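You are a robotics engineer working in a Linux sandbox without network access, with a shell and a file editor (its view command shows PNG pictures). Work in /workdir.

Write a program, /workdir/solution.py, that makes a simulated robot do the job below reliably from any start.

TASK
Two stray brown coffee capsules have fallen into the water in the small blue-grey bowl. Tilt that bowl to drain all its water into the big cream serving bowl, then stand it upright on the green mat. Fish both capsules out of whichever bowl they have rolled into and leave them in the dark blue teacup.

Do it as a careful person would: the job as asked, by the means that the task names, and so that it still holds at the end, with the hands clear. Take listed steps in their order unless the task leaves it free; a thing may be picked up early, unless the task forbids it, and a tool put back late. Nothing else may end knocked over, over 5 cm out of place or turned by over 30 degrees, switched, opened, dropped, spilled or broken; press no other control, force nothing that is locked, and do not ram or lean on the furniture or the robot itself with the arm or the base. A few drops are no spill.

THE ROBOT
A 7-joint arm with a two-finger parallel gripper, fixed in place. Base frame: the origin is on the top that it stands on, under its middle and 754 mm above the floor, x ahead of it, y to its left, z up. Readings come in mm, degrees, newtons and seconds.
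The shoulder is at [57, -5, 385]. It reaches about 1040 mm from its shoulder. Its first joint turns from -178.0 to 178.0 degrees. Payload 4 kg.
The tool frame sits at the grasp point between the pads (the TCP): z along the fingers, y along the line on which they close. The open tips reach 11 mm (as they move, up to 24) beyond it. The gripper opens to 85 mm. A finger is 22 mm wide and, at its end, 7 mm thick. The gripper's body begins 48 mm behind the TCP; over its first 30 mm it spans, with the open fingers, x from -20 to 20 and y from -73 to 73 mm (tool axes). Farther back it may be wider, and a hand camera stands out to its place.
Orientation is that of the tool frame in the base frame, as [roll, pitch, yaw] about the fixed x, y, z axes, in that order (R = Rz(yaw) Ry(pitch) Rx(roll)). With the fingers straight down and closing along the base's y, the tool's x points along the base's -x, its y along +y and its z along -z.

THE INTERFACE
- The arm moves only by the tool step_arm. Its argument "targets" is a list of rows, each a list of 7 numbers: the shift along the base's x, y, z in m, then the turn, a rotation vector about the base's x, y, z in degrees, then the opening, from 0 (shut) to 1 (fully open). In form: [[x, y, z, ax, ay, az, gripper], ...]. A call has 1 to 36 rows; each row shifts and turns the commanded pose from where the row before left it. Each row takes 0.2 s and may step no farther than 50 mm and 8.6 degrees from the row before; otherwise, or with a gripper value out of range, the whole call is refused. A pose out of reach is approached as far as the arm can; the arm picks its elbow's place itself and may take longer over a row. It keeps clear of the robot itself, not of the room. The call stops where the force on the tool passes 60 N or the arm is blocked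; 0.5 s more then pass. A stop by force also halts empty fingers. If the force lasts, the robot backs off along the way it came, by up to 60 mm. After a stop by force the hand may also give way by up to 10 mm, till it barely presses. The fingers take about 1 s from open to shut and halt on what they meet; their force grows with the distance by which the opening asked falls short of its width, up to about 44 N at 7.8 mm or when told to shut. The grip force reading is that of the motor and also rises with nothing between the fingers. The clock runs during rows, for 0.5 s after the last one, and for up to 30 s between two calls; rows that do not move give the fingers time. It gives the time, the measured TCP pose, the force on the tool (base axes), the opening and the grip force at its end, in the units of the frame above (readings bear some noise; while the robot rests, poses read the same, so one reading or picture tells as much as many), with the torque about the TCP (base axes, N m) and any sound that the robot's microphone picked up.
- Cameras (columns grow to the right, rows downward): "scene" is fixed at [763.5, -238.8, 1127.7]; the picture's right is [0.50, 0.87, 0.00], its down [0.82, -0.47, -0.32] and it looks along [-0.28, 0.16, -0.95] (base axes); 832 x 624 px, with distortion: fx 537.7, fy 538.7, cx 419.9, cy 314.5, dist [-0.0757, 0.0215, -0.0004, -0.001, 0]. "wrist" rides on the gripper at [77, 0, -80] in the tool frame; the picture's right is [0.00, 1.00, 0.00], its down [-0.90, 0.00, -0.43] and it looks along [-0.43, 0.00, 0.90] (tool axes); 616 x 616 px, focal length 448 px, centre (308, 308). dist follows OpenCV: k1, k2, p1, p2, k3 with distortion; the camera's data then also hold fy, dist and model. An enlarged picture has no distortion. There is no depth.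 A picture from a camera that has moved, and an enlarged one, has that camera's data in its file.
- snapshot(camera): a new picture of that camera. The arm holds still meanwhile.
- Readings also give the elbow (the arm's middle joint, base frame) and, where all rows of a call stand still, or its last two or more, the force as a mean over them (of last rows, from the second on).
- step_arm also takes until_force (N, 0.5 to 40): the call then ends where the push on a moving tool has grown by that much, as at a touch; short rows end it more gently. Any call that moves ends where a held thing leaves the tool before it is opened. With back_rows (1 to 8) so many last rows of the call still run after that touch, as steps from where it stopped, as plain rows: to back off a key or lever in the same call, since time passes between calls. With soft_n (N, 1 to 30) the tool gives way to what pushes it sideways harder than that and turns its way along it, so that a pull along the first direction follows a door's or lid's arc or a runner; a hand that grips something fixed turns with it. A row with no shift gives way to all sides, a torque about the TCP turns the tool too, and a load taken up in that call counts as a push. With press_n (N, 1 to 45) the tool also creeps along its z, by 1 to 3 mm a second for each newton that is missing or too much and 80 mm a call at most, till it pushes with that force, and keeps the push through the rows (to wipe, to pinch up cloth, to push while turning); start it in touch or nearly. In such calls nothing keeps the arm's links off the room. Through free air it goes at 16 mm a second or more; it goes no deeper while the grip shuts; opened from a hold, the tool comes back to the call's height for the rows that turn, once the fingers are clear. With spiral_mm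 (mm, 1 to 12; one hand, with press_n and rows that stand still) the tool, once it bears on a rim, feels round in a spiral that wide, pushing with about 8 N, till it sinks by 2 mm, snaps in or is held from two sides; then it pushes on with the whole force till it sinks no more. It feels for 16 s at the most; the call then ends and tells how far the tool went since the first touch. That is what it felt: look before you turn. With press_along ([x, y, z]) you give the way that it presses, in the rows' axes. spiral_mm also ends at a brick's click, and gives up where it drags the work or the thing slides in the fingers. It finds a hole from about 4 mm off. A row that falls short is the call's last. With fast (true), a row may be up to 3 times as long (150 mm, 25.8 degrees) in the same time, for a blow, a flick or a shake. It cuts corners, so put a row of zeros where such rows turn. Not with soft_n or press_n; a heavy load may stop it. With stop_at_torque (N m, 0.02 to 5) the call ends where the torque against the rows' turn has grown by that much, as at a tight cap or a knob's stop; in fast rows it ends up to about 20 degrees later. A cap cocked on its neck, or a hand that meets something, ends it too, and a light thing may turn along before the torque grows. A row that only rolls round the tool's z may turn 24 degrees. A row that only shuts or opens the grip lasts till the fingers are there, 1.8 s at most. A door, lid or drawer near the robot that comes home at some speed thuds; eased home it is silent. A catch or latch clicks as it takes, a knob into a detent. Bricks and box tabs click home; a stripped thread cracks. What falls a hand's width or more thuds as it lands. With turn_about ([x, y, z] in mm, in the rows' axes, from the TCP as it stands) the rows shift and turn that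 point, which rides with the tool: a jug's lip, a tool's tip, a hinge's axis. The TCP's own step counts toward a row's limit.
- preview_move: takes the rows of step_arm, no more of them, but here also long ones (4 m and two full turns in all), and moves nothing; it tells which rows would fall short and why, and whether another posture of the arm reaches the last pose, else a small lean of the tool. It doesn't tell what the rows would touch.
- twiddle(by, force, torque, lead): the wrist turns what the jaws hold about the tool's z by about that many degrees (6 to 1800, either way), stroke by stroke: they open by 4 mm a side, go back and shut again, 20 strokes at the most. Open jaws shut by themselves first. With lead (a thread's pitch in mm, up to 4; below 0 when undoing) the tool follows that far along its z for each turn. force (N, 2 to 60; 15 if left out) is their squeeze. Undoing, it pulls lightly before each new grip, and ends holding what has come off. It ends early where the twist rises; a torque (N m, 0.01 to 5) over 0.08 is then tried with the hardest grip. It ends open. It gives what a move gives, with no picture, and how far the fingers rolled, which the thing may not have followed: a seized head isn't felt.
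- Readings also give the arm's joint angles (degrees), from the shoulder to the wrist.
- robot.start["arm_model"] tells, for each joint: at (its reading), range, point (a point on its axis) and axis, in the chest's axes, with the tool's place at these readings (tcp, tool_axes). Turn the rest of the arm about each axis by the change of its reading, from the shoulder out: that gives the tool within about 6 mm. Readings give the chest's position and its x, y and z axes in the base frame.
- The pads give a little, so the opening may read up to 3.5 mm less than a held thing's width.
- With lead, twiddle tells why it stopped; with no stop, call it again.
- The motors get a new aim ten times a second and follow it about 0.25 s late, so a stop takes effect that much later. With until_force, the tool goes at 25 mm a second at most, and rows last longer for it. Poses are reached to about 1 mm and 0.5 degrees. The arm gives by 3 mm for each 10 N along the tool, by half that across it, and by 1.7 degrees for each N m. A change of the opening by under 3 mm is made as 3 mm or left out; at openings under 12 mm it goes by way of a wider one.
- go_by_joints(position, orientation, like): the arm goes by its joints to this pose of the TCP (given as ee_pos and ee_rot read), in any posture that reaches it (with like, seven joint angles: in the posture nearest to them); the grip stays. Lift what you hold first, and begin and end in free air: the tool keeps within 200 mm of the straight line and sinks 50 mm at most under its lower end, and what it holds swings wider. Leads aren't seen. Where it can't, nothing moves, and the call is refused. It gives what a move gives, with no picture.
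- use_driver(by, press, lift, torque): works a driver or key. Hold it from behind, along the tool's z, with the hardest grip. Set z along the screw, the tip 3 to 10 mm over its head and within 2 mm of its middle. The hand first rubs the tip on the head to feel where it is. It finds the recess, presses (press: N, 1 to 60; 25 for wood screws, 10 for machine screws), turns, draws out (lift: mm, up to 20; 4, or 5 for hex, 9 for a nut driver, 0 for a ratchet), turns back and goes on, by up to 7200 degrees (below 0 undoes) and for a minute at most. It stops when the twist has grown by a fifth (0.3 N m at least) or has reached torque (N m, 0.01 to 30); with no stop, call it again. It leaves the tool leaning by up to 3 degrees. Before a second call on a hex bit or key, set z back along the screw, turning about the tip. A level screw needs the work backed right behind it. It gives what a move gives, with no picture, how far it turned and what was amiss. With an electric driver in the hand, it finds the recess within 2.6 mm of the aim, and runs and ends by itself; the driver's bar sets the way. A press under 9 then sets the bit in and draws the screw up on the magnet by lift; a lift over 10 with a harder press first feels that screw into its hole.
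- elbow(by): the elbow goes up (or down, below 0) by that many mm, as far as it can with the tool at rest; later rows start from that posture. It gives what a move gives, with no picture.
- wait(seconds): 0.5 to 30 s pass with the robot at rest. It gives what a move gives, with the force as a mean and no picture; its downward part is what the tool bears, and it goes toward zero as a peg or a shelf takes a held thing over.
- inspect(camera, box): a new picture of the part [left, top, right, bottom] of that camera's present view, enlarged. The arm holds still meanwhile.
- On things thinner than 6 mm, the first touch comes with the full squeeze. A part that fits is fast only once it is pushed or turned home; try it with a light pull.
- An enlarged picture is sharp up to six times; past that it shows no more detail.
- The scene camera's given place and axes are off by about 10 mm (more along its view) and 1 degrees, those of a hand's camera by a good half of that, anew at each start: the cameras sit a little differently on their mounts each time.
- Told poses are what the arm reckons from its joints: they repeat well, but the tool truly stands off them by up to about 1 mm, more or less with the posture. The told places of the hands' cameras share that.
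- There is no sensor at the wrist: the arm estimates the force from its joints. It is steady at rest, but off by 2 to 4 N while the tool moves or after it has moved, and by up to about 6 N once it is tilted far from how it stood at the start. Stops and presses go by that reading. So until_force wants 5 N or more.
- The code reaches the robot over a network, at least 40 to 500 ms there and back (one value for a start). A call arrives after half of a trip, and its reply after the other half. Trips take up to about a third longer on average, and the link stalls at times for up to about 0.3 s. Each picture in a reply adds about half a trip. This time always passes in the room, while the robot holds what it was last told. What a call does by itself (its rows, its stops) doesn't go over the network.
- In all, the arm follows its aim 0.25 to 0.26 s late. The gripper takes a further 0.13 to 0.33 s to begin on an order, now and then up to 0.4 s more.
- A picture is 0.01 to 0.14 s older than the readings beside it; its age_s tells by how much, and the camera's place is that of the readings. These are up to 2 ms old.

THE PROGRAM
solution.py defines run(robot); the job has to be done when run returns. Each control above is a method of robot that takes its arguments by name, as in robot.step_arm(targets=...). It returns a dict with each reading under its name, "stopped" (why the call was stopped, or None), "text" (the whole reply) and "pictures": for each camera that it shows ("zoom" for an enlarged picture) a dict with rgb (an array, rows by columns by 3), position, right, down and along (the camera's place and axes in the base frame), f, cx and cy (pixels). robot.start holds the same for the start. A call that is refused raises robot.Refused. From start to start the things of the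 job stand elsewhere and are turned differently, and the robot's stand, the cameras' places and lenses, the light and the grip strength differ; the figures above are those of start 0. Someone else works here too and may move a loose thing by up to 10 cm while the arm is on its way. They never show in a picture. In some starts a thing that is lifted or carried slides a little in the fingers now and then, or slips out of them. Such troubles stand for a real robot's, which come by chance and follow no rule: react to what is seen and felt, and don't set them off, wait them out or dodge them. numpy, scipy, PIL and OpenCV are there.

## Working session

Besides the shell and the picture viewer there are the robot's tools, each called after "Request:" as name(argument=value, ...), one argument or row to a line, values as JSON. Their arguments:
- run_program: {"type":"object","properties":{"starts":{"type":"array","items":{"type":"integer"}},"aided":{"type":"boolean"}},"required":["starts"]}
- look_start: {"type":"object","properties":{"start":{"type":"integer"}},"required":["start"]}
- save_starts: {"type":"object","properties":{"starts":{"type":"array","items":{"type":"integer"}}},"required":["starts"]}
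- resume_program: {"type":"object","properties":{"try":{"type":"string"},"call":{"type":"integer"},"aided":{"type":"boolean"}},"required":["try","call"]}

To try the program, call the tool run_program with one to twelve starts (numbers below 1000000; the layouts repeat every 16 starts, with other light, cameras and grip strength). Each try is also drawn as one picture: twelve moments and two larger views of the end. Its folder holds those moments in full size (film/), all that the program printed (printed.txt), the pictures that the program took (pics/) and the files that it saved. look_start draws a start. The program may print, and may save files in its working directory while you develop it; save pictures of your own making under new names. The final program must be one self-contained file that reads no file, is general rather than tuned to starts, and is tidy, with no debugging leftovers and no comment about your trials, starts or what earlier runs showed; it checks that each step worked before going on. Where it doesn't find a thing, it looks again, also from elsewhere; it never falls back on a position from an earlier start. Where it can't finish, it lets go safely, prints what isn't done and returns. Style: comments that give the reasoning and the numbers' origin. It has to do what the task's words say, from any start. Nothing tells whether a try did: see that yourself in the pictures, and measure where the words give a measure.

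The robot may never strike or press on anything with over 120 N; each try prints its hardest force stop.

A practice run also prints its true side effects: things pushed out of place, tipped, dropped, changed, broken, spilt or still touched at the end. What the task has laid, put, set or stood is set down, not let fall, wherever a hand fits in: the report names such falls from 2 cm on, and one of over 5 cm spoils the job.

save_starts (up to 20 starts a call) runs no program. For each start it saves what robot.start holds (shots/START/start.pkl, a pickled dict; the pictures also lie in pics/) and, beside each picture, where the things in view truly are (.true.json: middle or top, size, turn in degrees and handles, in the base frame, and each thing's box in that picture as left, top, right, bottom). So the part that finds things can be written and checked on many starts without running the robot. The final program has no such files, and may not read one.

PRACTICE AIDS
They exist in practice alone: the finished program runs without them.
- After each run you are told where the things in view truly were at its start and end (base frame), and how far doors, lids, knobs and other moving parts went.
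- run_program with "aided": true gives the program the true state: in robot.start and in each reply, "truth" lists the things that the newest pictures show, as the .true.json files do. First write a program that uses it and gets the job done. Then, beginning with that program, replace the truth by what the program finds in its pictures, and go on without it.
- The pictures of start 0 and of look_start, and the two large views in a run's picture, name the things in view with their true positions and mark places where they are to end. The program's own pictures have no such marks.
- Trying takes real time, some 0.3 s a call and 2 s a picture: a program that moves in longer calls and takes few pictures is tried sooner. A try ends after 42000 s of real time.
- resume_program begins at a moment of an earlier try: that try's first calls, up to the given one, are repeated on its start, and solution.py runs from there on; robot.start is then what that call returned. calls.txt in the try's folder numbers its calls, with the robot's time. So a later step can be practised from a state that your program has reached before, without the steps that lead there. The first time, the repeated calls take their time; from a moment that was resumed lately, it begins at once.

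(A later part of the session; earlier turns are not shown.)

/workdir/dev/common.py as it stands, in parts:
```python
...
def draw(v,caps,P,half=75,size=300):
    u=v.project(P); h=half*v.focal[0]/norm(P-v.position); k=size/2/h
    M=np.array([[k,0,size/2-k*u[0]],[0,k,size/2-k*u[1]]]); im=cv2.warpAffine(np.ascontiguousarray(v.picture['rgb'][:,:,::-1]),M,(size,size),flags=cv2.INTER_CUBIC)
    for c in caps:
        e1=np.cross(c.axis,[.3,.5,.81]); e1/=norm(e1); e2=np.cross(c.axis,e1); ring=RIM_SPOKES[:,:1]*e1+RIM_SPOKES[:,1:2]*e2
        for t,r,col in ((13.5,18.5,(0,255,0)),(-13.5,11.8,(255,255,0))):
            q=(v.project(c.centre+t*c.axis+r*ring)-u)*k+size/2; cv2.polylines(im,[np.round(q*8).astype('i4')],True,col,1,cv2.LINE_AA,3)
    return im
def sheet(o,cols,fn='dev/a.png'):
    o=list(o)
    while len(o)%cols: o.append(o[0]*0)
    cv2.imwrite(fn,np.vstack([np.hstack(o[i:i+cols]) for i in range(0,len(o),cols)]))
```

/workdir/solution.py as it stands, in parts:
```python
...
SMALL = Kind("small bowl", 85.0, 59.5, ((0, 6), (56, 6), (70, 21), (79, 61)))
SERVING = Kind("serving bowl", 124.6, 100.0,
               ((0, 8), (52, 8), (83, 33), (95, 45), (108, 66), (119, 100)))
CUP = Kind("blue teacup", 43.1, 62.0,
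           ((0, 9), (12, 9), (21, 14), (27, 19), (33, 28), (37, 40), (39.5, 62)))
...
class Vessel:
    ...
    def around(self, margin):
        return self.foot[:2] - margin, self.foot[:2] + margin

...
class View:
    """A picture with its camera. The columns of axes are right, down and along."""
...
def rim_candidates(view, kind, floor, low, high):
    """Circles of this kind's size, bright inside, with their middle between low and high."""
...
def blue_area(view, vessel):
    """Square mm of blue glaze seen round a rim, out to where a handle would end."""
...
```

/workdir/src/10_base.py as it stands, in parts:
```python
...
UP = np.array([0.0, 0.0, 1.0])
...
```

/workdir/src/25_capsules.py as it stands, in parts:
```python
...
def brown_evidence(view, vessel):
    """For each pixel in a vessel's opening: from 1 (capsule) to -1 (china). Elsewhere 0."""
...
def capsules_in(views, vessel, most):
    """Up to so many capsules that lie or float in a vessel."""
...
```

```bash
cd /workdir && sed -n '66,150p' runs/010_start3/log.txt | grep -v ' wait ' | sed 's/<move_capsule//; s/serving\[[^ ]* //' | cut -c1-190
```

```text
66 carry<stand_bowl cpu0.0 step 14 t116 [356.1 263.9 180.6] [166   2 -81] F[ 0.2 -0.3 -3.9] ask0 w4.0 f31.2 q[  46   37   15  103  -20   54 -100]  
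67 check_hold<stand_bowl cpu0.0 PIC#21 scene washing[279,251,164]/1 coffee [776,-52,30]/66 teacup[761,181,25]/0 coffee [759,-14,30]/65 teacup[487,320,25]/0
68 check_hold<stand_bowl cpu0.0 PIC#22 wrist washing[279,251,164]/1 coffee [776,-52,30]/66 teacup[761,181,25]/0 coffee [759,-14,30]/65 teacup[487,320,25]/0
69 carry<stand_bowl cpu0.2 step 10 t120 [355.5 264.1  71.2] [167   0 -81] F[ 0.  -1.8 -4. ] ask0 w4.0 f31.7 q[ 45  50  12 105 -24  40 -97]  
70 carry<stand_bowl cpu0.0 step 13 t123 [357.3 262.6  46.2] [166   0 -81] F[ 0.  1. -3.] ask0 w4.0 f31.8 q[ 43  54  11 104 -25  38 -95] stopped in row 12: the force on the tool changed by as
71 stand_bowl<move_bowl cpu0.0 step 1 t125 [357.  262.8  46.5] [166   0 -81] F[-0.3  0.2  0.5] ask34 w34.0 f0.1 q[ 44  54  12 104 -25  38 -96]  
72 stand_bowl<move_bowl cpu0.0 step 5 t126 [380.4 266.6 143.5] [166   0 -81] F[-1.3  0.7 -0.1] ask34 w34.0 f0.0 q[ 46  44  16  99 -20  53 -99]  
73 stand_bowl<move_bowl cpu0.0 PIC#23 wrist washing[280,249,31]/0 coffee [776,-52,30]/66 teacup[761,181,25]/0 coffee [759,-14,30]/65 teacup[487,320,25]/0
74 look_into<next_capsule cpu0.1 step 1 t128 [379.6 266.5 179.8] [167   0 -81] F[-0.9  0.2 -0.2] ask85 w85.1 f0.0 q[  46   40   17   98  -19   57 -101]  
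75 look_into<next_capsule cpu0.0 step 9 t130 [299.5 243.2 200.7] [180   0 -22] F[ 1.1 -1.4 -0.5] ask85 w85.1 f0.0 q[ 49  23   4 123  -2  34 -64]  
77 look_into<next_capsule cpu0.0 PIC#24 wrist washing[280,249,31]/0 coffee [776,-52,30]/66 teacup[761,181,25]/0 coffee [759,-14,30]/65 teacup[487,320,25]/0
78 look_into<next_capsule cpu0.1 step 11 t134 [294.  264.7 202.2] [-180    0   49] F[-0.5  0.   1.1] ask85 w85.1 f0.1 q[ 36  26 -16 120  11  36 -10]  
80 look_into<next_capsule cpu0.0 PIC#25 wrist washing[280,249,31]/0 coffee [776,-52,30]/66 teacup[761,181,25]/0 coffee [759,-14,30]/65 teacup[487,320,25]/0
81 look_into<next_capsule cpu0.1 step 10 t138 [270.8 268.3 202.5] [180   0 118] F[-1.4 -0.6 -0.8] ask85 w85.1 f0.0 q[ 26  28 -35 122  26  38  40]  
83 look_into<next_capsule cpu0.0 PIC#26 wrist washing[280,249,31]/0 coffee [776,-52,30]/66 teacup[761,181,25]/0 coffee [759,-14,30]/65 teacup[487,320,25]/0
84 look_into<next_capsule cpu0.3 step 14 t143 [728.  -12.5 236.3] [180   0  67] F[0.1 0.3 0. ] ask85 w85.1 f0.0 q[ -7  60 -19  42  17  80  62]  
86 look_into<next_capsule cpu0.0 PIC#27 wrist washing[280,249,31]/0 coffee [776,-52,30]/66 teacup[761,181,25]/0 coffee [759,-14,30]/65
87 look_into<next_capsule cpu0.1 step 10 t147 [738.6 -30.8 235.4] [-180    0   -2] F[ 0.4  1.3 -0.1] ask85 w85.1 f0.0 q[-4 61 -6 37  6 82 -2]  
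89 look_into<next_capsule cpu0.0 PIC#28 wrist washing[280,249,31]/0 coffee [776,-52,30]/66 teacup[761,181,25]/0 coffee [759,-14,30]/65
90 look_into<next_capsule cpu0.1 step 11 t152 [725.8 -50.5 237.3] [180   0 -73] F[ 0.4 -2.  -0.7] ask85 w85.1 f0.1 q[ -3  59   4  42  -4  80 -67]  
92 look_into<next_capsule cpu0.0 PIC#29 wrist washing[280,249,31]/0 coffee [776,-52,30]/66 teacup[761,181,25]/0 coffee [759,-14,30]/65
93 take_capsule cpu8.0 step 11 t164 [712.2 -25.7 208.7] [180   0  -2] F[-0.5 -0.3  0.7] ask54 w54.3 f0.1 q[-6 57 -9 51  8 72 -3]  
94 take_capsule cpu0.0 step 10 t166 [700.1   1.3 179.5] [146 -12  61] F[ 1.6 -0.2  1. ] ask54 w54.3 f0.1 q[ 14  44  15 103  44   0   7]  
95 take_capsule cpu0.0 step 2 t168 [700.7  -0.9 115.9] [146 -12  61] F[ 0.6  0.9 -0.1] ask54 w54.3 f0.1 q[ 20  53  24 104  39 -11   6]  
96 take_capsule cpu0.0 PIC#30 wrist washing[280,249,31]/0 coffee [776,-52,30]/66 teacup[761,181,25]/0 coffee [759,-14,30]/65 teacup[487,320,25]/0
97 take_capsule cpu0.0 step 2 t169 [729.5  -6.3  75.7] [146 -12  61] F[1.6 1.2 0.5] ask54 w54.3 f0.1 q[ 19  60  25  97  40 -12   3]  
98 take_capsule cpu0.0 step 4 t171 [751.8  -9.8  42.9] [146 -12  61] F[1.3 0.7 0.9] ask54 w54.3 f0.1 q[ 17  65  24  91  40 -11   3]  
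99 take_capsule cpu0.0 PIC#31 wrist washing[280,249,31]/0 coffee [776,-52,30]/66 teacup[761,181,25]/0 coffee [759,-14,30]/65 teacup[487,320,25]/0
100 take_capsule cpu0.0 step 1 t172 [751.7  -9.8  42.8] [146 -12  61] F[1.4 0.7 0.8] ask38 w38.4 f0.1 q[ 17  65  24  91  40 -12   3]  
101 take_capsule cpu0.0 step 1 t173 [751.7  -9.8  42.9] [146 -12  61] F[1.4 0.8 0.8] ask34 w36.5 f18.3 q[ 17  65  24  91  40 -12   3]  
102 take_capsule cpu0.0 step 4 t175 [699.3   1.4 115.6] [146 -12  61] F[ 0.6  0.7 -1. ] ask34 w36.5 f20.2 q[ 22  53  26 104  39 -12   5]  
103 take_capsule cpu0.0 PIC#32 wrist washing[280,249,31]/0 coffee [776,-52,30]/66 teacup[761,181,25]/0 coffee [708,-3,103]/64 teacup[487,320,25]/0
104 take_capsule cpu0.5 step 3 t177 [699.9   0.4 180.1] [146 -12  61] F[ 1.4  0.5 -0.8] ask34 w36.5 f19.8 q[ 15  44  16 103  45  -1   6]  
105 take_capsule cpu0.0 step 11 t180 [765.8 181.2 179.6] [-180   -5   14] F[-0.3  0.  -0.6] ask34 w36.5 f20.8 q[ 11  69 -14  32  14  75  -4]  
106 take_capsule cpu0.0 step 2 t181 [765.6 179.9 142.3] [180  -5  14] F[ 0.3  0.1 -0.8] ask34 w36.5 f20.1 q[ 11  71 -14  33  14  72  -4]  
107 take_capsule cpu0.0 PIC#33 wrist washing[280,249,31]/0 coffee [776,-52,30]/66 teacup[761,181,25]/0 coffee [765,178,126]/42 teacup[487,320,25]/0
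108 take_capsule cpu0.1 step 2 t182 [768.9 181.6  98. ] [180  -5  14] F[0.6 0.7 0.3] ask34 w36.5 f19.8 q[ 11  75 -13  32  14  68  -4]  
109 take_capsule cpu0.0 step 4 t184 [771.1 182.6  52.7] [-180   -5   14] F[ 0.3 -0.6  1.2] ask34 w36.5 f20.2 q[ 11  79 -13  31  14  65  -4]  
110 take_capsule cpu0.0 PIC#34 wrist washing[280,249,31]/0 coffee [776,-52,30]/66 teacup[761,181,25]/0 coffee [771,180,36]/42 teacup[487,320,25]/0
111 take_capsule cpu0.0 step 1 t186 [771.1 182.5  53. ] [-180   -5   14] F[ 0.3 -0.6  1.2] ask42 w42.8 f0.0 q[ 11  79 -13  31  14  65  -4]  
112 take_capsule cpu0.0 PIC#35 wrist washing[280,249,31]/0 coffee [776,-52,30]/66 teacup[761,181,25]/0 coffee [774,177,17]/11 teacup[487,320,25]/0
113 take_capsule cpu0.0 step 8 t188 [764.  179.9 142. ] [-180   -5   14] F[ 0.3 -0.2 -1.2] ask42 w42.8 f0.0 q[ 11  71 -13  34  13  71  -4]  
114 look_into cpu0.0 step 1 t190 [764.3 179.2 180.6] [-180   -5   14] F[-0.8  0.1  0.3] ask85 w85.1 f0.0 q[ 11  68 -13  32  12  75  -4]  
115 look_into cpu0.0 step 10 t192 [767.3 161.8 198.5] [-174   -2  -56] F[ 1.2  0.2 -0.3] ask85 w85.1 f0.0 q[ 12  66  -4  34   4  75 -70]  
117 look_into cpu0.0 PIC#36 wrist washing[280,249,31]/0 coffee [776,-52,30]/66 teacup[761,181,25]/0 coffee [774,174,15]/0
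118 look_into cpu0.1 step 11 t196 [769.3 180.7 199.7] [-180   -8   14] F[ 0.3 -0.6  0.1] ask85 w85.1 f0.1 q[ 10  66 -14  36  14  72  -4]  
120 look_into cpu0.0 PIC#37 wrist washing[280,249,31]/0 coffee [776,-52,30]/66 teacup[761,181,25]/0 coffee [774,174,15]/0
121 look_into cpu0.1 step 10 t200 [758.2 198.1 197. ] [174  -2  85] F[ 1.9 -0.8 -0.7] ask85 w85.1 f0.0 q[ 10  67 -24  34  23  75  61]  
123 look_into cpu0.0 PIC#38 wrist washing[280,249,31]/0 coffee [776,-52,30]/66 teacup[761,181,25]/0 coffee [774,174,15]/0 teacup[487,320,25]/0
124 look_into<next_capsule cpu1.3 step 13 t206 [270.3 268.6 203.1] [180   0 118] F[ 1.   0.7 -0.9] ask85 w85.1 f0.1 q[ 25  28 -36 122  27  38  39]  
126 look_into<next_capsule cpu0.0 PIC#39 wrist washing[280,249,31]/0 coffee [776,-52,30]/66 teacup[761,181,25]/0 coffee [774,174,15]/0 teacup[487,320,25]/0
127 look_into<next_capsule cpu0.1 step 10 t210 [295.  265.2 202.2] [-180    0   49] F[ 0.5 -1.8 -0.3] ask85 w85.1 f0.1 q[ 35  26 -17 120  12  36 -11]  
129 look_into<next_capsule cpu0.0 PIC#40 wrist washing[280,249,31]/0 coffee [776,-52,30]/66 teacup[761,181,25]/0 coffee [774,174,15]/0 teacup[487,320,25]/0
130 look_into<next_capsule cpu0.1 step 11 t214 [299.5 242.8 202.3] [180   0 -21] F[-0.2  0.8 -0.7] ask85 w85.1 f0.1 q[ 47  23   3 123  -2  34 -64]  
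132 look_into<next_capsule cpu0.0 PIC#41 wrist washing[280,249,31]/0 coffee [776,-52,30]/66 teacup[761,181,25]/0 coffee [774,174,15]/0 teacup[487,320,25]/0
133 look_into<next_capsule cpu0.3 step 13 t219 [724.6 -49.3 236. ] [-180    0  -72] F[ 1.5  0.4 -0.3] ask85 w85.1 f0.0 q[  1  58  18  44 -15  80 -62]  
135 look_into<next_capsule cpu0.0 PIC#42 wrist washing[280,249,31]/0 coffee [776,-52,30]/66 teacup[761,181,25]/0 coffee [774,174,15]/0
136 look_into<next_capsule cpu0.1 step 10 t223 [739.8 -32.3 235.8] [-180    0   -3] F[-1.2 -0.7  1.2] ask85 w85.1 f0.0 q[-1 61  5 37 -4 82  2]  
138 look_into<next_capsule cpu0.0 PIC#43 wrist washing[280,249,31]/0 coffee [776,-52,30]/66 teacup[761,181,25]/0 coffee [774,174,15]/0
139 look_into<next_capsule cpu0.1 step 11 t228 [726.8 -13.4 234.1] [180   0  67] F[-0.5 -0.5 -0.2] ask85 w85.1 f0.1 q[-3 59 -7 43  7 78 66]  
140 look_into<next_capsule cpu0.0 step 1 t230 [726.7 -12.4 237.5] [180   0  67] F[-0.4 -1.4 -0.4] ask85 w85.1 f0.0 q[-4 58 -8 42  6 79 66]  
142 look_into<next_capsule cpu0.0 PIC#44 wrist washing[280,249,31]/0 coffee [776,-52,30]/66 teacup[761,181,25]/0 coffee [774,174,15]/0
143 take_capsule cpu2.5 step 6 t235 [715.3 -47.5 180.6] [148 -14  66] F[2.1 0.9 0.3] ask54 w54.3 f0.2 q[-6 44 -2 99 14  3 53]  
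144 take_capsule cpu0.0 step 2 t236 [717.1 -48.4 118.3] [147 -14  66] F[1.4 1.  0.5] ask54 w54.3 f0.1 q[ -2  52   3 100  13  -7  52]  
145 take_capsule cpu0.0 PIC#45 wrist washing[280,249,31]/0 coffee [776,-52,30]/66 teacup[761,181,25]/0 coffee [774,174,15]/0 teacup[487,320,25]/0
146 take_capsule cpu0.0 step 2 t238 [744.  -49.3  75.9] [147 -13  66] F[1.1 0.4 0. ] ask54 w54.3 f0.1 q[-2 58  3 93 13 -6 52]  
147 take_capsule cpu0.0 step 4 t240 [767.2 -50.8  43.7] [148 -14  66] F[-1.   0.9  1.1] ask54 w54.3 f0.0 q[-4 64  1 87 14 -5 52]  
148 take_capsule cpu0.0 PIC#46 wrist washing[280,249,31]/0 coffee [776,-52,30]/66 teacup[761,181,25]/0 coffee [774,174,15]/0
149 take_capsule cpu0.0 step 1 t241 [766.9 -50.7  43.5] [148 -14  66] F[-1.1  1.   1. ] ask38 w38.4 f0.1 q[-4 64  1 87 14 -5 52]  
150 take_capsule cpu0.0 step 1 t242 [766.9 -50.7  43.5] [148 -14  66] F[-1.2  0.9  1. ] ask34 w34.4 f0.0 q[-4 64  1 87 14 -5 52]  
```

```bash
cd /workdir && sed -n '151,170p' runs/010_start3/log.txt | grep -v ' wait ' | sed 's/<move_capsule//; s/serving\[[^ ]* //; s/washing\[[^ ]* //' | cut -c1-200; sed -n '36,45p' runs/010_start0/calls.txt | cut -c1-260; cat > dev/pics.py <<'E'
import sys,pickle,cv2,numpy as np
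L=pickle.load(open(f'runs/{sys.argv[1]}/log.pkl','rb')); ids=[int(a) for a in sys.argv[2:]]
o=[]
for i in ids:
    im=np.ascontiguousarray(L[i]['pic']['rgb'][:,:,::-1])
    if im.shape[1]>700: im=im[:,208:832]
    im=cv2.resize(im,(400,400),interpolation=cv2.INTER_AREA); cv2.putText(im,str(i),(5,20),0,.6,(0,255,255),2); o.append(im)
c=min(3,len(o))
while len(o)%c: o.append(o[0]*0)
cv2.imwrite('dev/a.png',np.vstack([np.hstack(o[i:i+c]) for i in range(0,len(o),c)]))
E
python3 dev/pics.py 010_start3 30 31 33 34 47 48
```

```text
151 take_capsule cpu0.0 step 1 t244 [766.9 -50.7  43.5] [148 -14  66] F[-1.1  0.8  0.9] ask30 w30.8 f2.5 q[-4 64  1 87 14 -5 52] stopped in row 1: the held thing left the tool; the commanded pose is n
152 take_capsule cpu0.0 step 1 t245 [766.9 -50.7  43.5] [148 -14  66] F[-1.1  0.9  1. ] ask26 w30.8 f20.1 q[-4 64  1 87 14 -5 52]  
153 take_capsule cpu0.0 step 4 t247 [715.9 -47.8 118.3] [148 -14  66] F[ 1.5  1.9 -0.6] ask26 w30.8 f19.8 q[ -4  51   2 100  14  -6  51]  
154 take_capsule cpu0.0 PIC#47 wrist coffee [725,-46,105]/67 teacup[761,181,25]/0 coffee [774,174,15]/0 teacup[487,320,25]/0
155 take_capsule cpu0.8 step 3 t249 [715.9 -47.8 179.6] [148 -14  66] F[0.5 0.4 0. ] ask26 w30.8 f20.3 q[-6 44 -2 99 16  2 52]  
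156 take_capsule cpu0.0 step 12 t252 [764.5 180.7 178.6] [180  -5  14] F[ 0.  -0.4 -0.9] ask26 w30.8 f20.1 q[16 68  8 32 -8 75  3]  
157 take_capsule cpu0.0 step 2 t253 [765.5 179.7 135.3] [-180   -5   14] F[ 1.  -1.5  0.4] ask26 w30.8 f19.6 q[16 71  8 34 -8 71  3]  
158 take_capsule cpu0.0 PIC#48 wrist coffee [768,180,119]/74 teacup[761,181,25]/0 coffee [774,174,15]/0 teacup[487,320,25]/0
159 take_capsule cpu0.1 step 4 t255 [707.9 162.5  89.2] [180  -5  14] F[-0.2 -1.  -0.4] ask26 w30.8 f20.2 q[ 18  64   9  59 -10  53   6]  
160 take_capsule cpu0.0 step 4 t256 [710.4 161.9  76.9] [180  -5  14] F[ 1.2 -0.8  0.6] ask26 w30.8 f19.8 q[ 18  65   9  58 -10  52   6] stopped in row 2: the force on the tool changed by as much as w
161 take_capsule cpu0.0 PIC#49 wrist coffee [713,162,61]/73 teacup[760,181,26]/3 coffee [773,174,16]/3 teacup[487,320,25]/0
162 take_capsule cpu0.0 step 1 t258 [710.1 162.7  76.7] [180  -5  14] F[ 1.  -0.2 -0.5] ask37 w37.2 f0.0 q[ 18  65   9  58 -10  52   6]  
163 take_capsule cpu0.0 PIC#50 wrist coffee [703,157,19]/32 teacup[761,181,25]/0 coffee [774,174,15]/0 teacup[487,320,25]/0
164 take_capsule cpu0.0 step 8 t260 [702.3 160.4 166.6] [180  -5  14] F[-0.1 -0.5 -1.3] ask37 w37.2 f0.0 q[18 57  9 59 -9 59  5]  
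165 look_into cpu0.0 step 1 t261 [702.3 160.7 179.3] [180  -5  14] F[ 0.2  1.1 -0.8] ask85 w85.1 f0.0 q[18 56  9 58 -9 61  5]  
166 look_into cpu0.0 step 11 t264 [715.7 184.2 197.9] [180   0  84] F[ 0.5 -0.8 -0.7] ask85 w85.1 f0.1 q[14 63 -6 40  5 77 67]  
168 look_into cpu0.0 PIC#51 wrist coffee [716,148,8]/0 teacup[761,181,25]/0 coffee [774,174,15]/0 teacup[487,320,25]/0
169 look_into cpu0.1 step 2 t266 [758.3 197.4 198.5] [175  -2  84] F[ 0.7  0.7 -0.3] ask85 w85.1 f0.1 q[14 66 -6 33  5 75 67]  
36 67.4 s step_arm
37 69.0 s step_arm
38 69.9 s step_arm
39 70.0 s snapshot
40 70.2 s snapshot
41 71.6 s step_arm
42 72.6 s step_arm
43 73.7 s step_arm
44 74.5 s step_arm
45 75.3 s step_arm
```

View /workdir/dev/a.png

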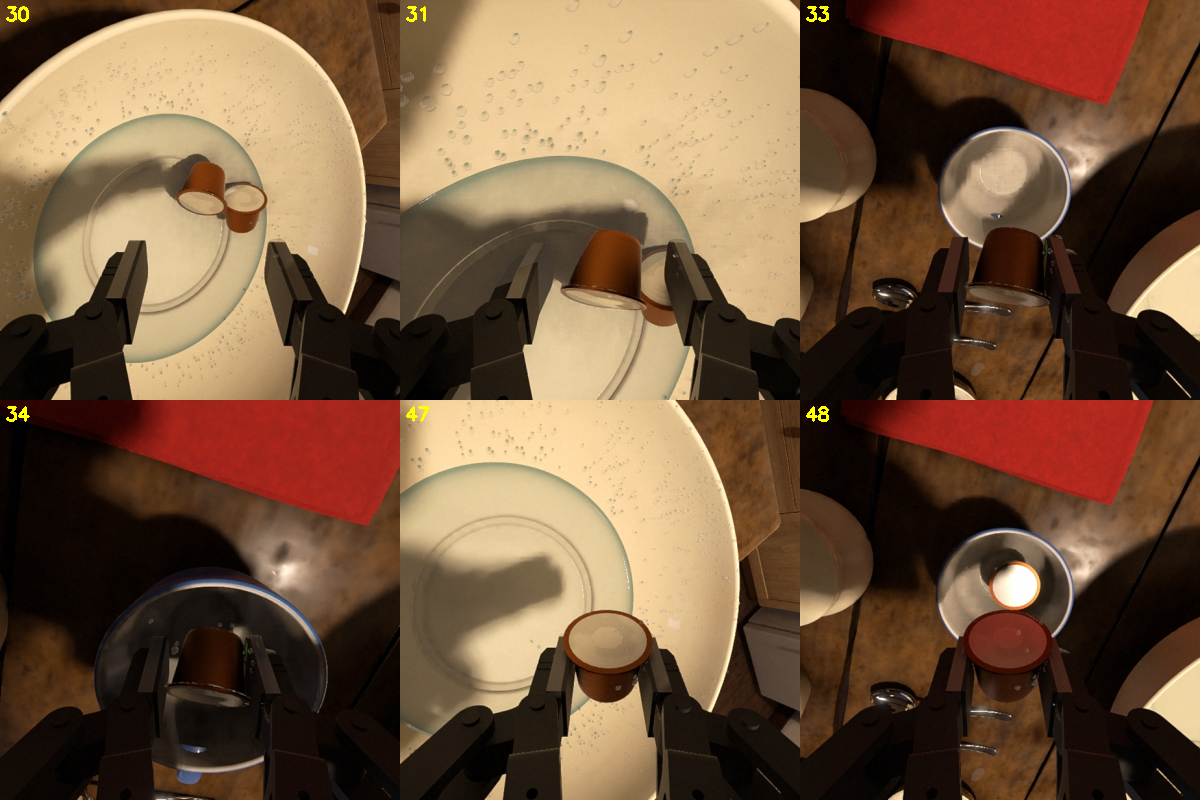

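```bash
cd /workdir && cat > dev/e6.py <<'E'
def run(robot):
    def s(t,l): print(t,l['time_s'],l['ee_pos'],l['joint angles'][1:4],l['contact_force'])
    s('start',robot.start)
    for dz,n in ((14,2),(-14,2),(14,7),(4,1),(-4,1)):
        l=robot.step_arm(targets=[[0,0,dz/n/1000,0,0,0,0]]*n); s(f'dz{dz}',l)
        if dz==14 and n==2: print(l['text'][:300])
        for k in range(3): s('  ',robot.wait(seconds=.5))
E
cp dev/e6.py solution.py
cat >> dev/common.py <<'E'
KINDS={k.name:k for k in (SMALL,SERVING,CUP)}
def load(run):
    L=pickle.load(open(f'runs/{run}/log.pkl','rb'))
    for l in L:
        l['V']={KINDS[n]:Vessel(KINDS[n],f) for n,f in l['V'].items()}
    return L
def vw(l,m=None): return View(l['cam'],l['pic'],(m or l['mounts'])[l['cam']])
def true(l,name): return [(np.array(x['centre']),x['tilt']) for x in l['truth'] or [] if x['name'].startswith(name) and 'centre' in x]
E
python3 - <<'E'
exec(open('dev/common.py').read())
L=load('010_start3')
for i in (33,48,36,37,38):
    l=L[i]; v=vw(l)
    print(i,[(s.vessel.foot[:2],round(s.radius,1),round(s.share,2),round(blue_area(v,s.vessel))) for s in rim_candidates(v,CUP,l['table'],*l['V'][CUP].around(120)) if s.share>.2])
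E
```

```text
33 [(array([773.3, 182.4]), np.float64(43.4), 0.67, 146), (array([664.2, 154.6]), np.float64(42.1), 0.38, 0), (array([720.3, 230.3]), np.float64(43.7), 0.29, 0), (array([711. , 263.9]), np.float64(44.7), 0.23, 0), (array([664. , 137.6]), np.float64(41.2), 0.37, 0), (array([851.7, 148.1]), np.float64(44.6), 0.28, 0), (array([801.7, 209.7]), np.float64(43.7), 0.26, 0), (array([796. , 148.4]), np.float64(45.7), 0.21, 112)]
48 [(array([773.4, 182.8]), np.float64(43.4), 0.58, 310), (array([712. , 260.9]), np.float64(46.0), 0.28, 0), (array([713.2, 163.6]), np.float64(42.0), 0.3, 900), (array([846.1, 147.6]), np.float64(42.7), 0.21, 0), (array([674.8, 150.4]), np.float64(41.2), 0.33, 0), (array([703.7, 234.6]), np.float64(40.1), 0.24, 0), (array([710.8, 239.2]), np.float64(43.9), 0.33, 0), (array([801.6, 207.1]), np.float64(43.8), 0.23, 0), (array([653. , 145.9]), np.float64(44.6), 0.28, 0), (array([813.5, 173.5]), np.float64(43.5), 0.22, 0)]
36 [(array([774.6, 183. ]), np.float64(43.4), 0.87, 532), (array([764. , 294.8]), np.float64(39.5), 0.61, 54), (array([684.7, 211.8]), np.float64(45.3), 0.26, 0), (array([716.6, 212.3]), np.float64(43.0), 0.22, 0), (array([706.6, 299.9]), np.float64(41.3), 0.23, 0), (array([707.2, 149.2]), np.float64(41.9), 0.27, 0)]
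37 [(array([773.5, 182.7]), np.float64(43.2), 0.94, 182), (array([718.1, 238.3]), np.float64(39.8), 0.25, 0), (array([748.7, 182.7]), np.float64(45.7), 0.22, 0), (array([693.5, 169.1]), np.float64(41.6), 0.22, 0), (array([805.6, 164.1]), np.float64(39.6), 0.27, 397), (array([709.3, 170.7]), np.float64(40.2), 0.23, 0), (array([702.8, 202. ]), np.float64(39.7), 0.23, 0)]
38 [(array([773.9, 182.1]), np.float64(43.4), 0.99, 432), (array([705.7, 249. ]), np.float64(43.6), 0.28, 0), (array([719.8, 192.8]), np.float64(40.9), 0.21, 946), (array([693.7, 187.3]), np.float64(40.9), 0.31, 674), (array([699. , 215.2]), np.float64(44.0), 0.25, 926), (array([878.1,  69.9]), np.float64(39.9), 0.24, 0), (array([836.7, 151.8]), np.float64(39.5), 0.25, 0), (array([830.2,  87.9]), np.float64(39.7), 0.21, 0)]
```

Request:
resume_program(
  try="010_start0",
  call=40,
  aided=true,
)

```text
start 0: the program ran to its end; ended at 93 s after 20 calls; force stops 0; side effects: water bowl is still touched; picture: runs/011_start0/film.png
truly, at the start (base frame, mm): washing-up bowl middle [447.0, -84.0, 26.0], turned -6.0 degrees; serving bowl middle [853.0, -130.0, 46.0], turned -2.0 degrees; table mat top [339.0, 179.0, 2.0], turned -6.0 degrees; coffee capsule middle [467.0, -86.0, 28.0], turned -28.0 degrees; teacup middle [820.0, 91.0, 27.0], turned 107.0 degrees; coffee capsule middle [427.0, -82.0, 28.0], turned -25.0 degrees
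truly, at the end (base frame, mm): washing-up bowl middle [893.0, -77.0, 157.0], turned 56.0 degrees; serving bowl middle [853.0, -130.0, 46.0], turned -2.0 degrees; table mat top [339.0, 179.0, 2.0], turned -6.0 degrees; coffee capsule middle [922.0, -39.0, 159.0], turned 24.0 degrees; teacup middle [820.0, 91.0, 27.0], turned 107.0 degrees; coffee capsule middle [886.0, -123.0, 159.0], turned 30.0 degrees; sugar bowl lid middle [821.0, 224.0, 72.0], turned -6.0 degrees; teaspoon middle [684.0, 113.0, 3.0], turned 88.0 degrees; napkin middle [1005.0, 110.0, -3.0], its own corners [[899.0, 14.0, -4.0], [905.0, 14.0, -3.0], [903.0, 21.0, -2.0], [901.0, 25.0, 0.0]], 26% lying open; sugar bowl middle [821.0, 224.0, 28.0], turned -6.0 degrees; teaspoon middle [639.0, 118.0, 3.0], turned 84.0 degrees; blueberry middle [561.0, 101.0, 6.0], turned -6.0 degrees; milk jug middle [694.0, 263.0, 46.0], turned -26.0 degrees; blueberry middle [537.0, 103.0, 6.0], turned -126.0 degrees; berry dish middle [537.0, 103.0, 6.0], turned -6.0 degrees; blueberry middle [523.0, 84.0, 6.0], turned 154.0 degrees
start 70.2 [828.0, -27.2, 171.0] [72.5, -22.6, 27.5] [-1.0, 0.2, -5.1]
dz14 71.2 [826.5, -27.6, 178.7] [72.3, -22.6, 26.3] [-1.5, 0.7, -7.4]
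time_s: 71.2
ee_pos: [826.5, -27.6, 178.7]
ee_rot: [166.9, 0.1, 56.0]
contact_force: [-1.5, 0.7, -7.4]
wrist_torque: [0.28, 0.23, 0.12]
grip_width: 4.1
finger_force: 41.0
joint angles: [-3.4, 72.3, -22.6, 26.3, 30.6, 73.5, 47.7]
elbow: [458.9, -28.8, 514.8]
joints allow a turn about the tool's z of:
   72.3 [827.0, -26.8, 180.1] [72.3, -22.6, 26.1] [-0.9, -0.4, -6.5]
   73.4 [827.1, -26.8, 180.5] [72.3, -22.6, 26.1] [-0.9, -0.4, -6.7]
   74.5 [826.4, -27.0, 179.6] [72.2, -22.6, 26.5] [0.0, -1.3, -5.8]
dz-14 75.5 [828.5, -27.6, 171.5] [72.4, -22.3, 27.5] [-2.5, 0.0, -4.4]
   76.6 [828.7, -27.1, 172.2] [72.4, -22.3, 27.4] [-1.9, 0.4, -3.9]
   77.7 [828.6, -27.1, 172.2] [72.4, -22.3, 27.4] [-2.0, 0.5, -4.0]
   78.7 [828.6, -27.1, 172.1] [72.4, -22.3, 27.4] [-2.0, 0.4, -4.0]
dz14 81.0 [826.3, -27.1, 178.8] [72.2, -22.4, 26.4] [-0.9, 0.3, -6.8]
   82.1 [826.6, -27.1, 179.5] [72.2, -22.4, 26.4] [-0.5, 0.4, -6.9]
   83.2 [826.8, -27.1, 179.9] [72.2, -22.4, 26.4] [-0.5, 0.5, -6.9]
   84.3 [826.9, -27.3, 180.1] [72.1, -22.4, 26.4] [-0.5, 0.5, -7.0]
dz4 85.1 [826.2, -26.1, 182.3] [72.1, -22.4, 26.1] [0.2, -0.3, -6.3]
   86.1 [826.1, -26.9, 182.0] [72.1, -22.4, 26.1] [-0.6, -0.5, -6.2]
   87.3 [826.3, -26.9, 182.5] [72.0, -22.4, 26.1] [-0.6, -0.4, -6.2]
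   88.4 [826.4, -27.1, 183.3] [72.0, -22.4, 26.1] [-0.7, -0.5, -6.2]
dz-4 90.0 [828.7, -26.5, 188.2] [72.0, -22.3, 25.2] [-1.6, -0.2, -6.9]
   91.2 [828.7, -26.7, 188.3] [72.0, -22.3, 25.2] [-1.6, -0.2, -6.8]
   92.3 [828.8, -26.7, 188.6] [72.0, -22.3, 25.2] [-1.7, -0.2, -6.9]
   93.4 [829.2, -27.0, 188.5] [72.0, -22.3, 25.2] [-1.7, -0.2, -7.0]
```

```bash
cd /workdir && python3 - <<'E'
exec(open('dev/common.py').read())
L=load('010_start3'); o=[]
for ids in ((36,37,38),(52,53,54)):
    vs=[vw(L[i]) for i in ids]; l=L[ids[-1]]; cup=l['V'][CUP]
    C=capsules_in(vs,cup,2); print([(c.centre,c.axis) for c in C],true(l,'coffee'))
    o+=[draw(v,C,cup.foot+UP*30,85,330) for v in vs]
    if ids[0]==36:
      for v in vs:
        e=brown_evidence(v,cup); v.picture=dict(v.picture,rgb=np.dstack([(e*127+128).astype('u1')]*3)); o.append(draw(v,[],cup.foot+UP*30,85,330))
sheet(o,3)
E
```

```text
[] [(array([776., -52.,  30.]), 66), (array([774., 174.,  15.]), 0)]
[] [(array([716., 148.,   8.]), 0), (array([774., 174.,  15.]), 0)]
```

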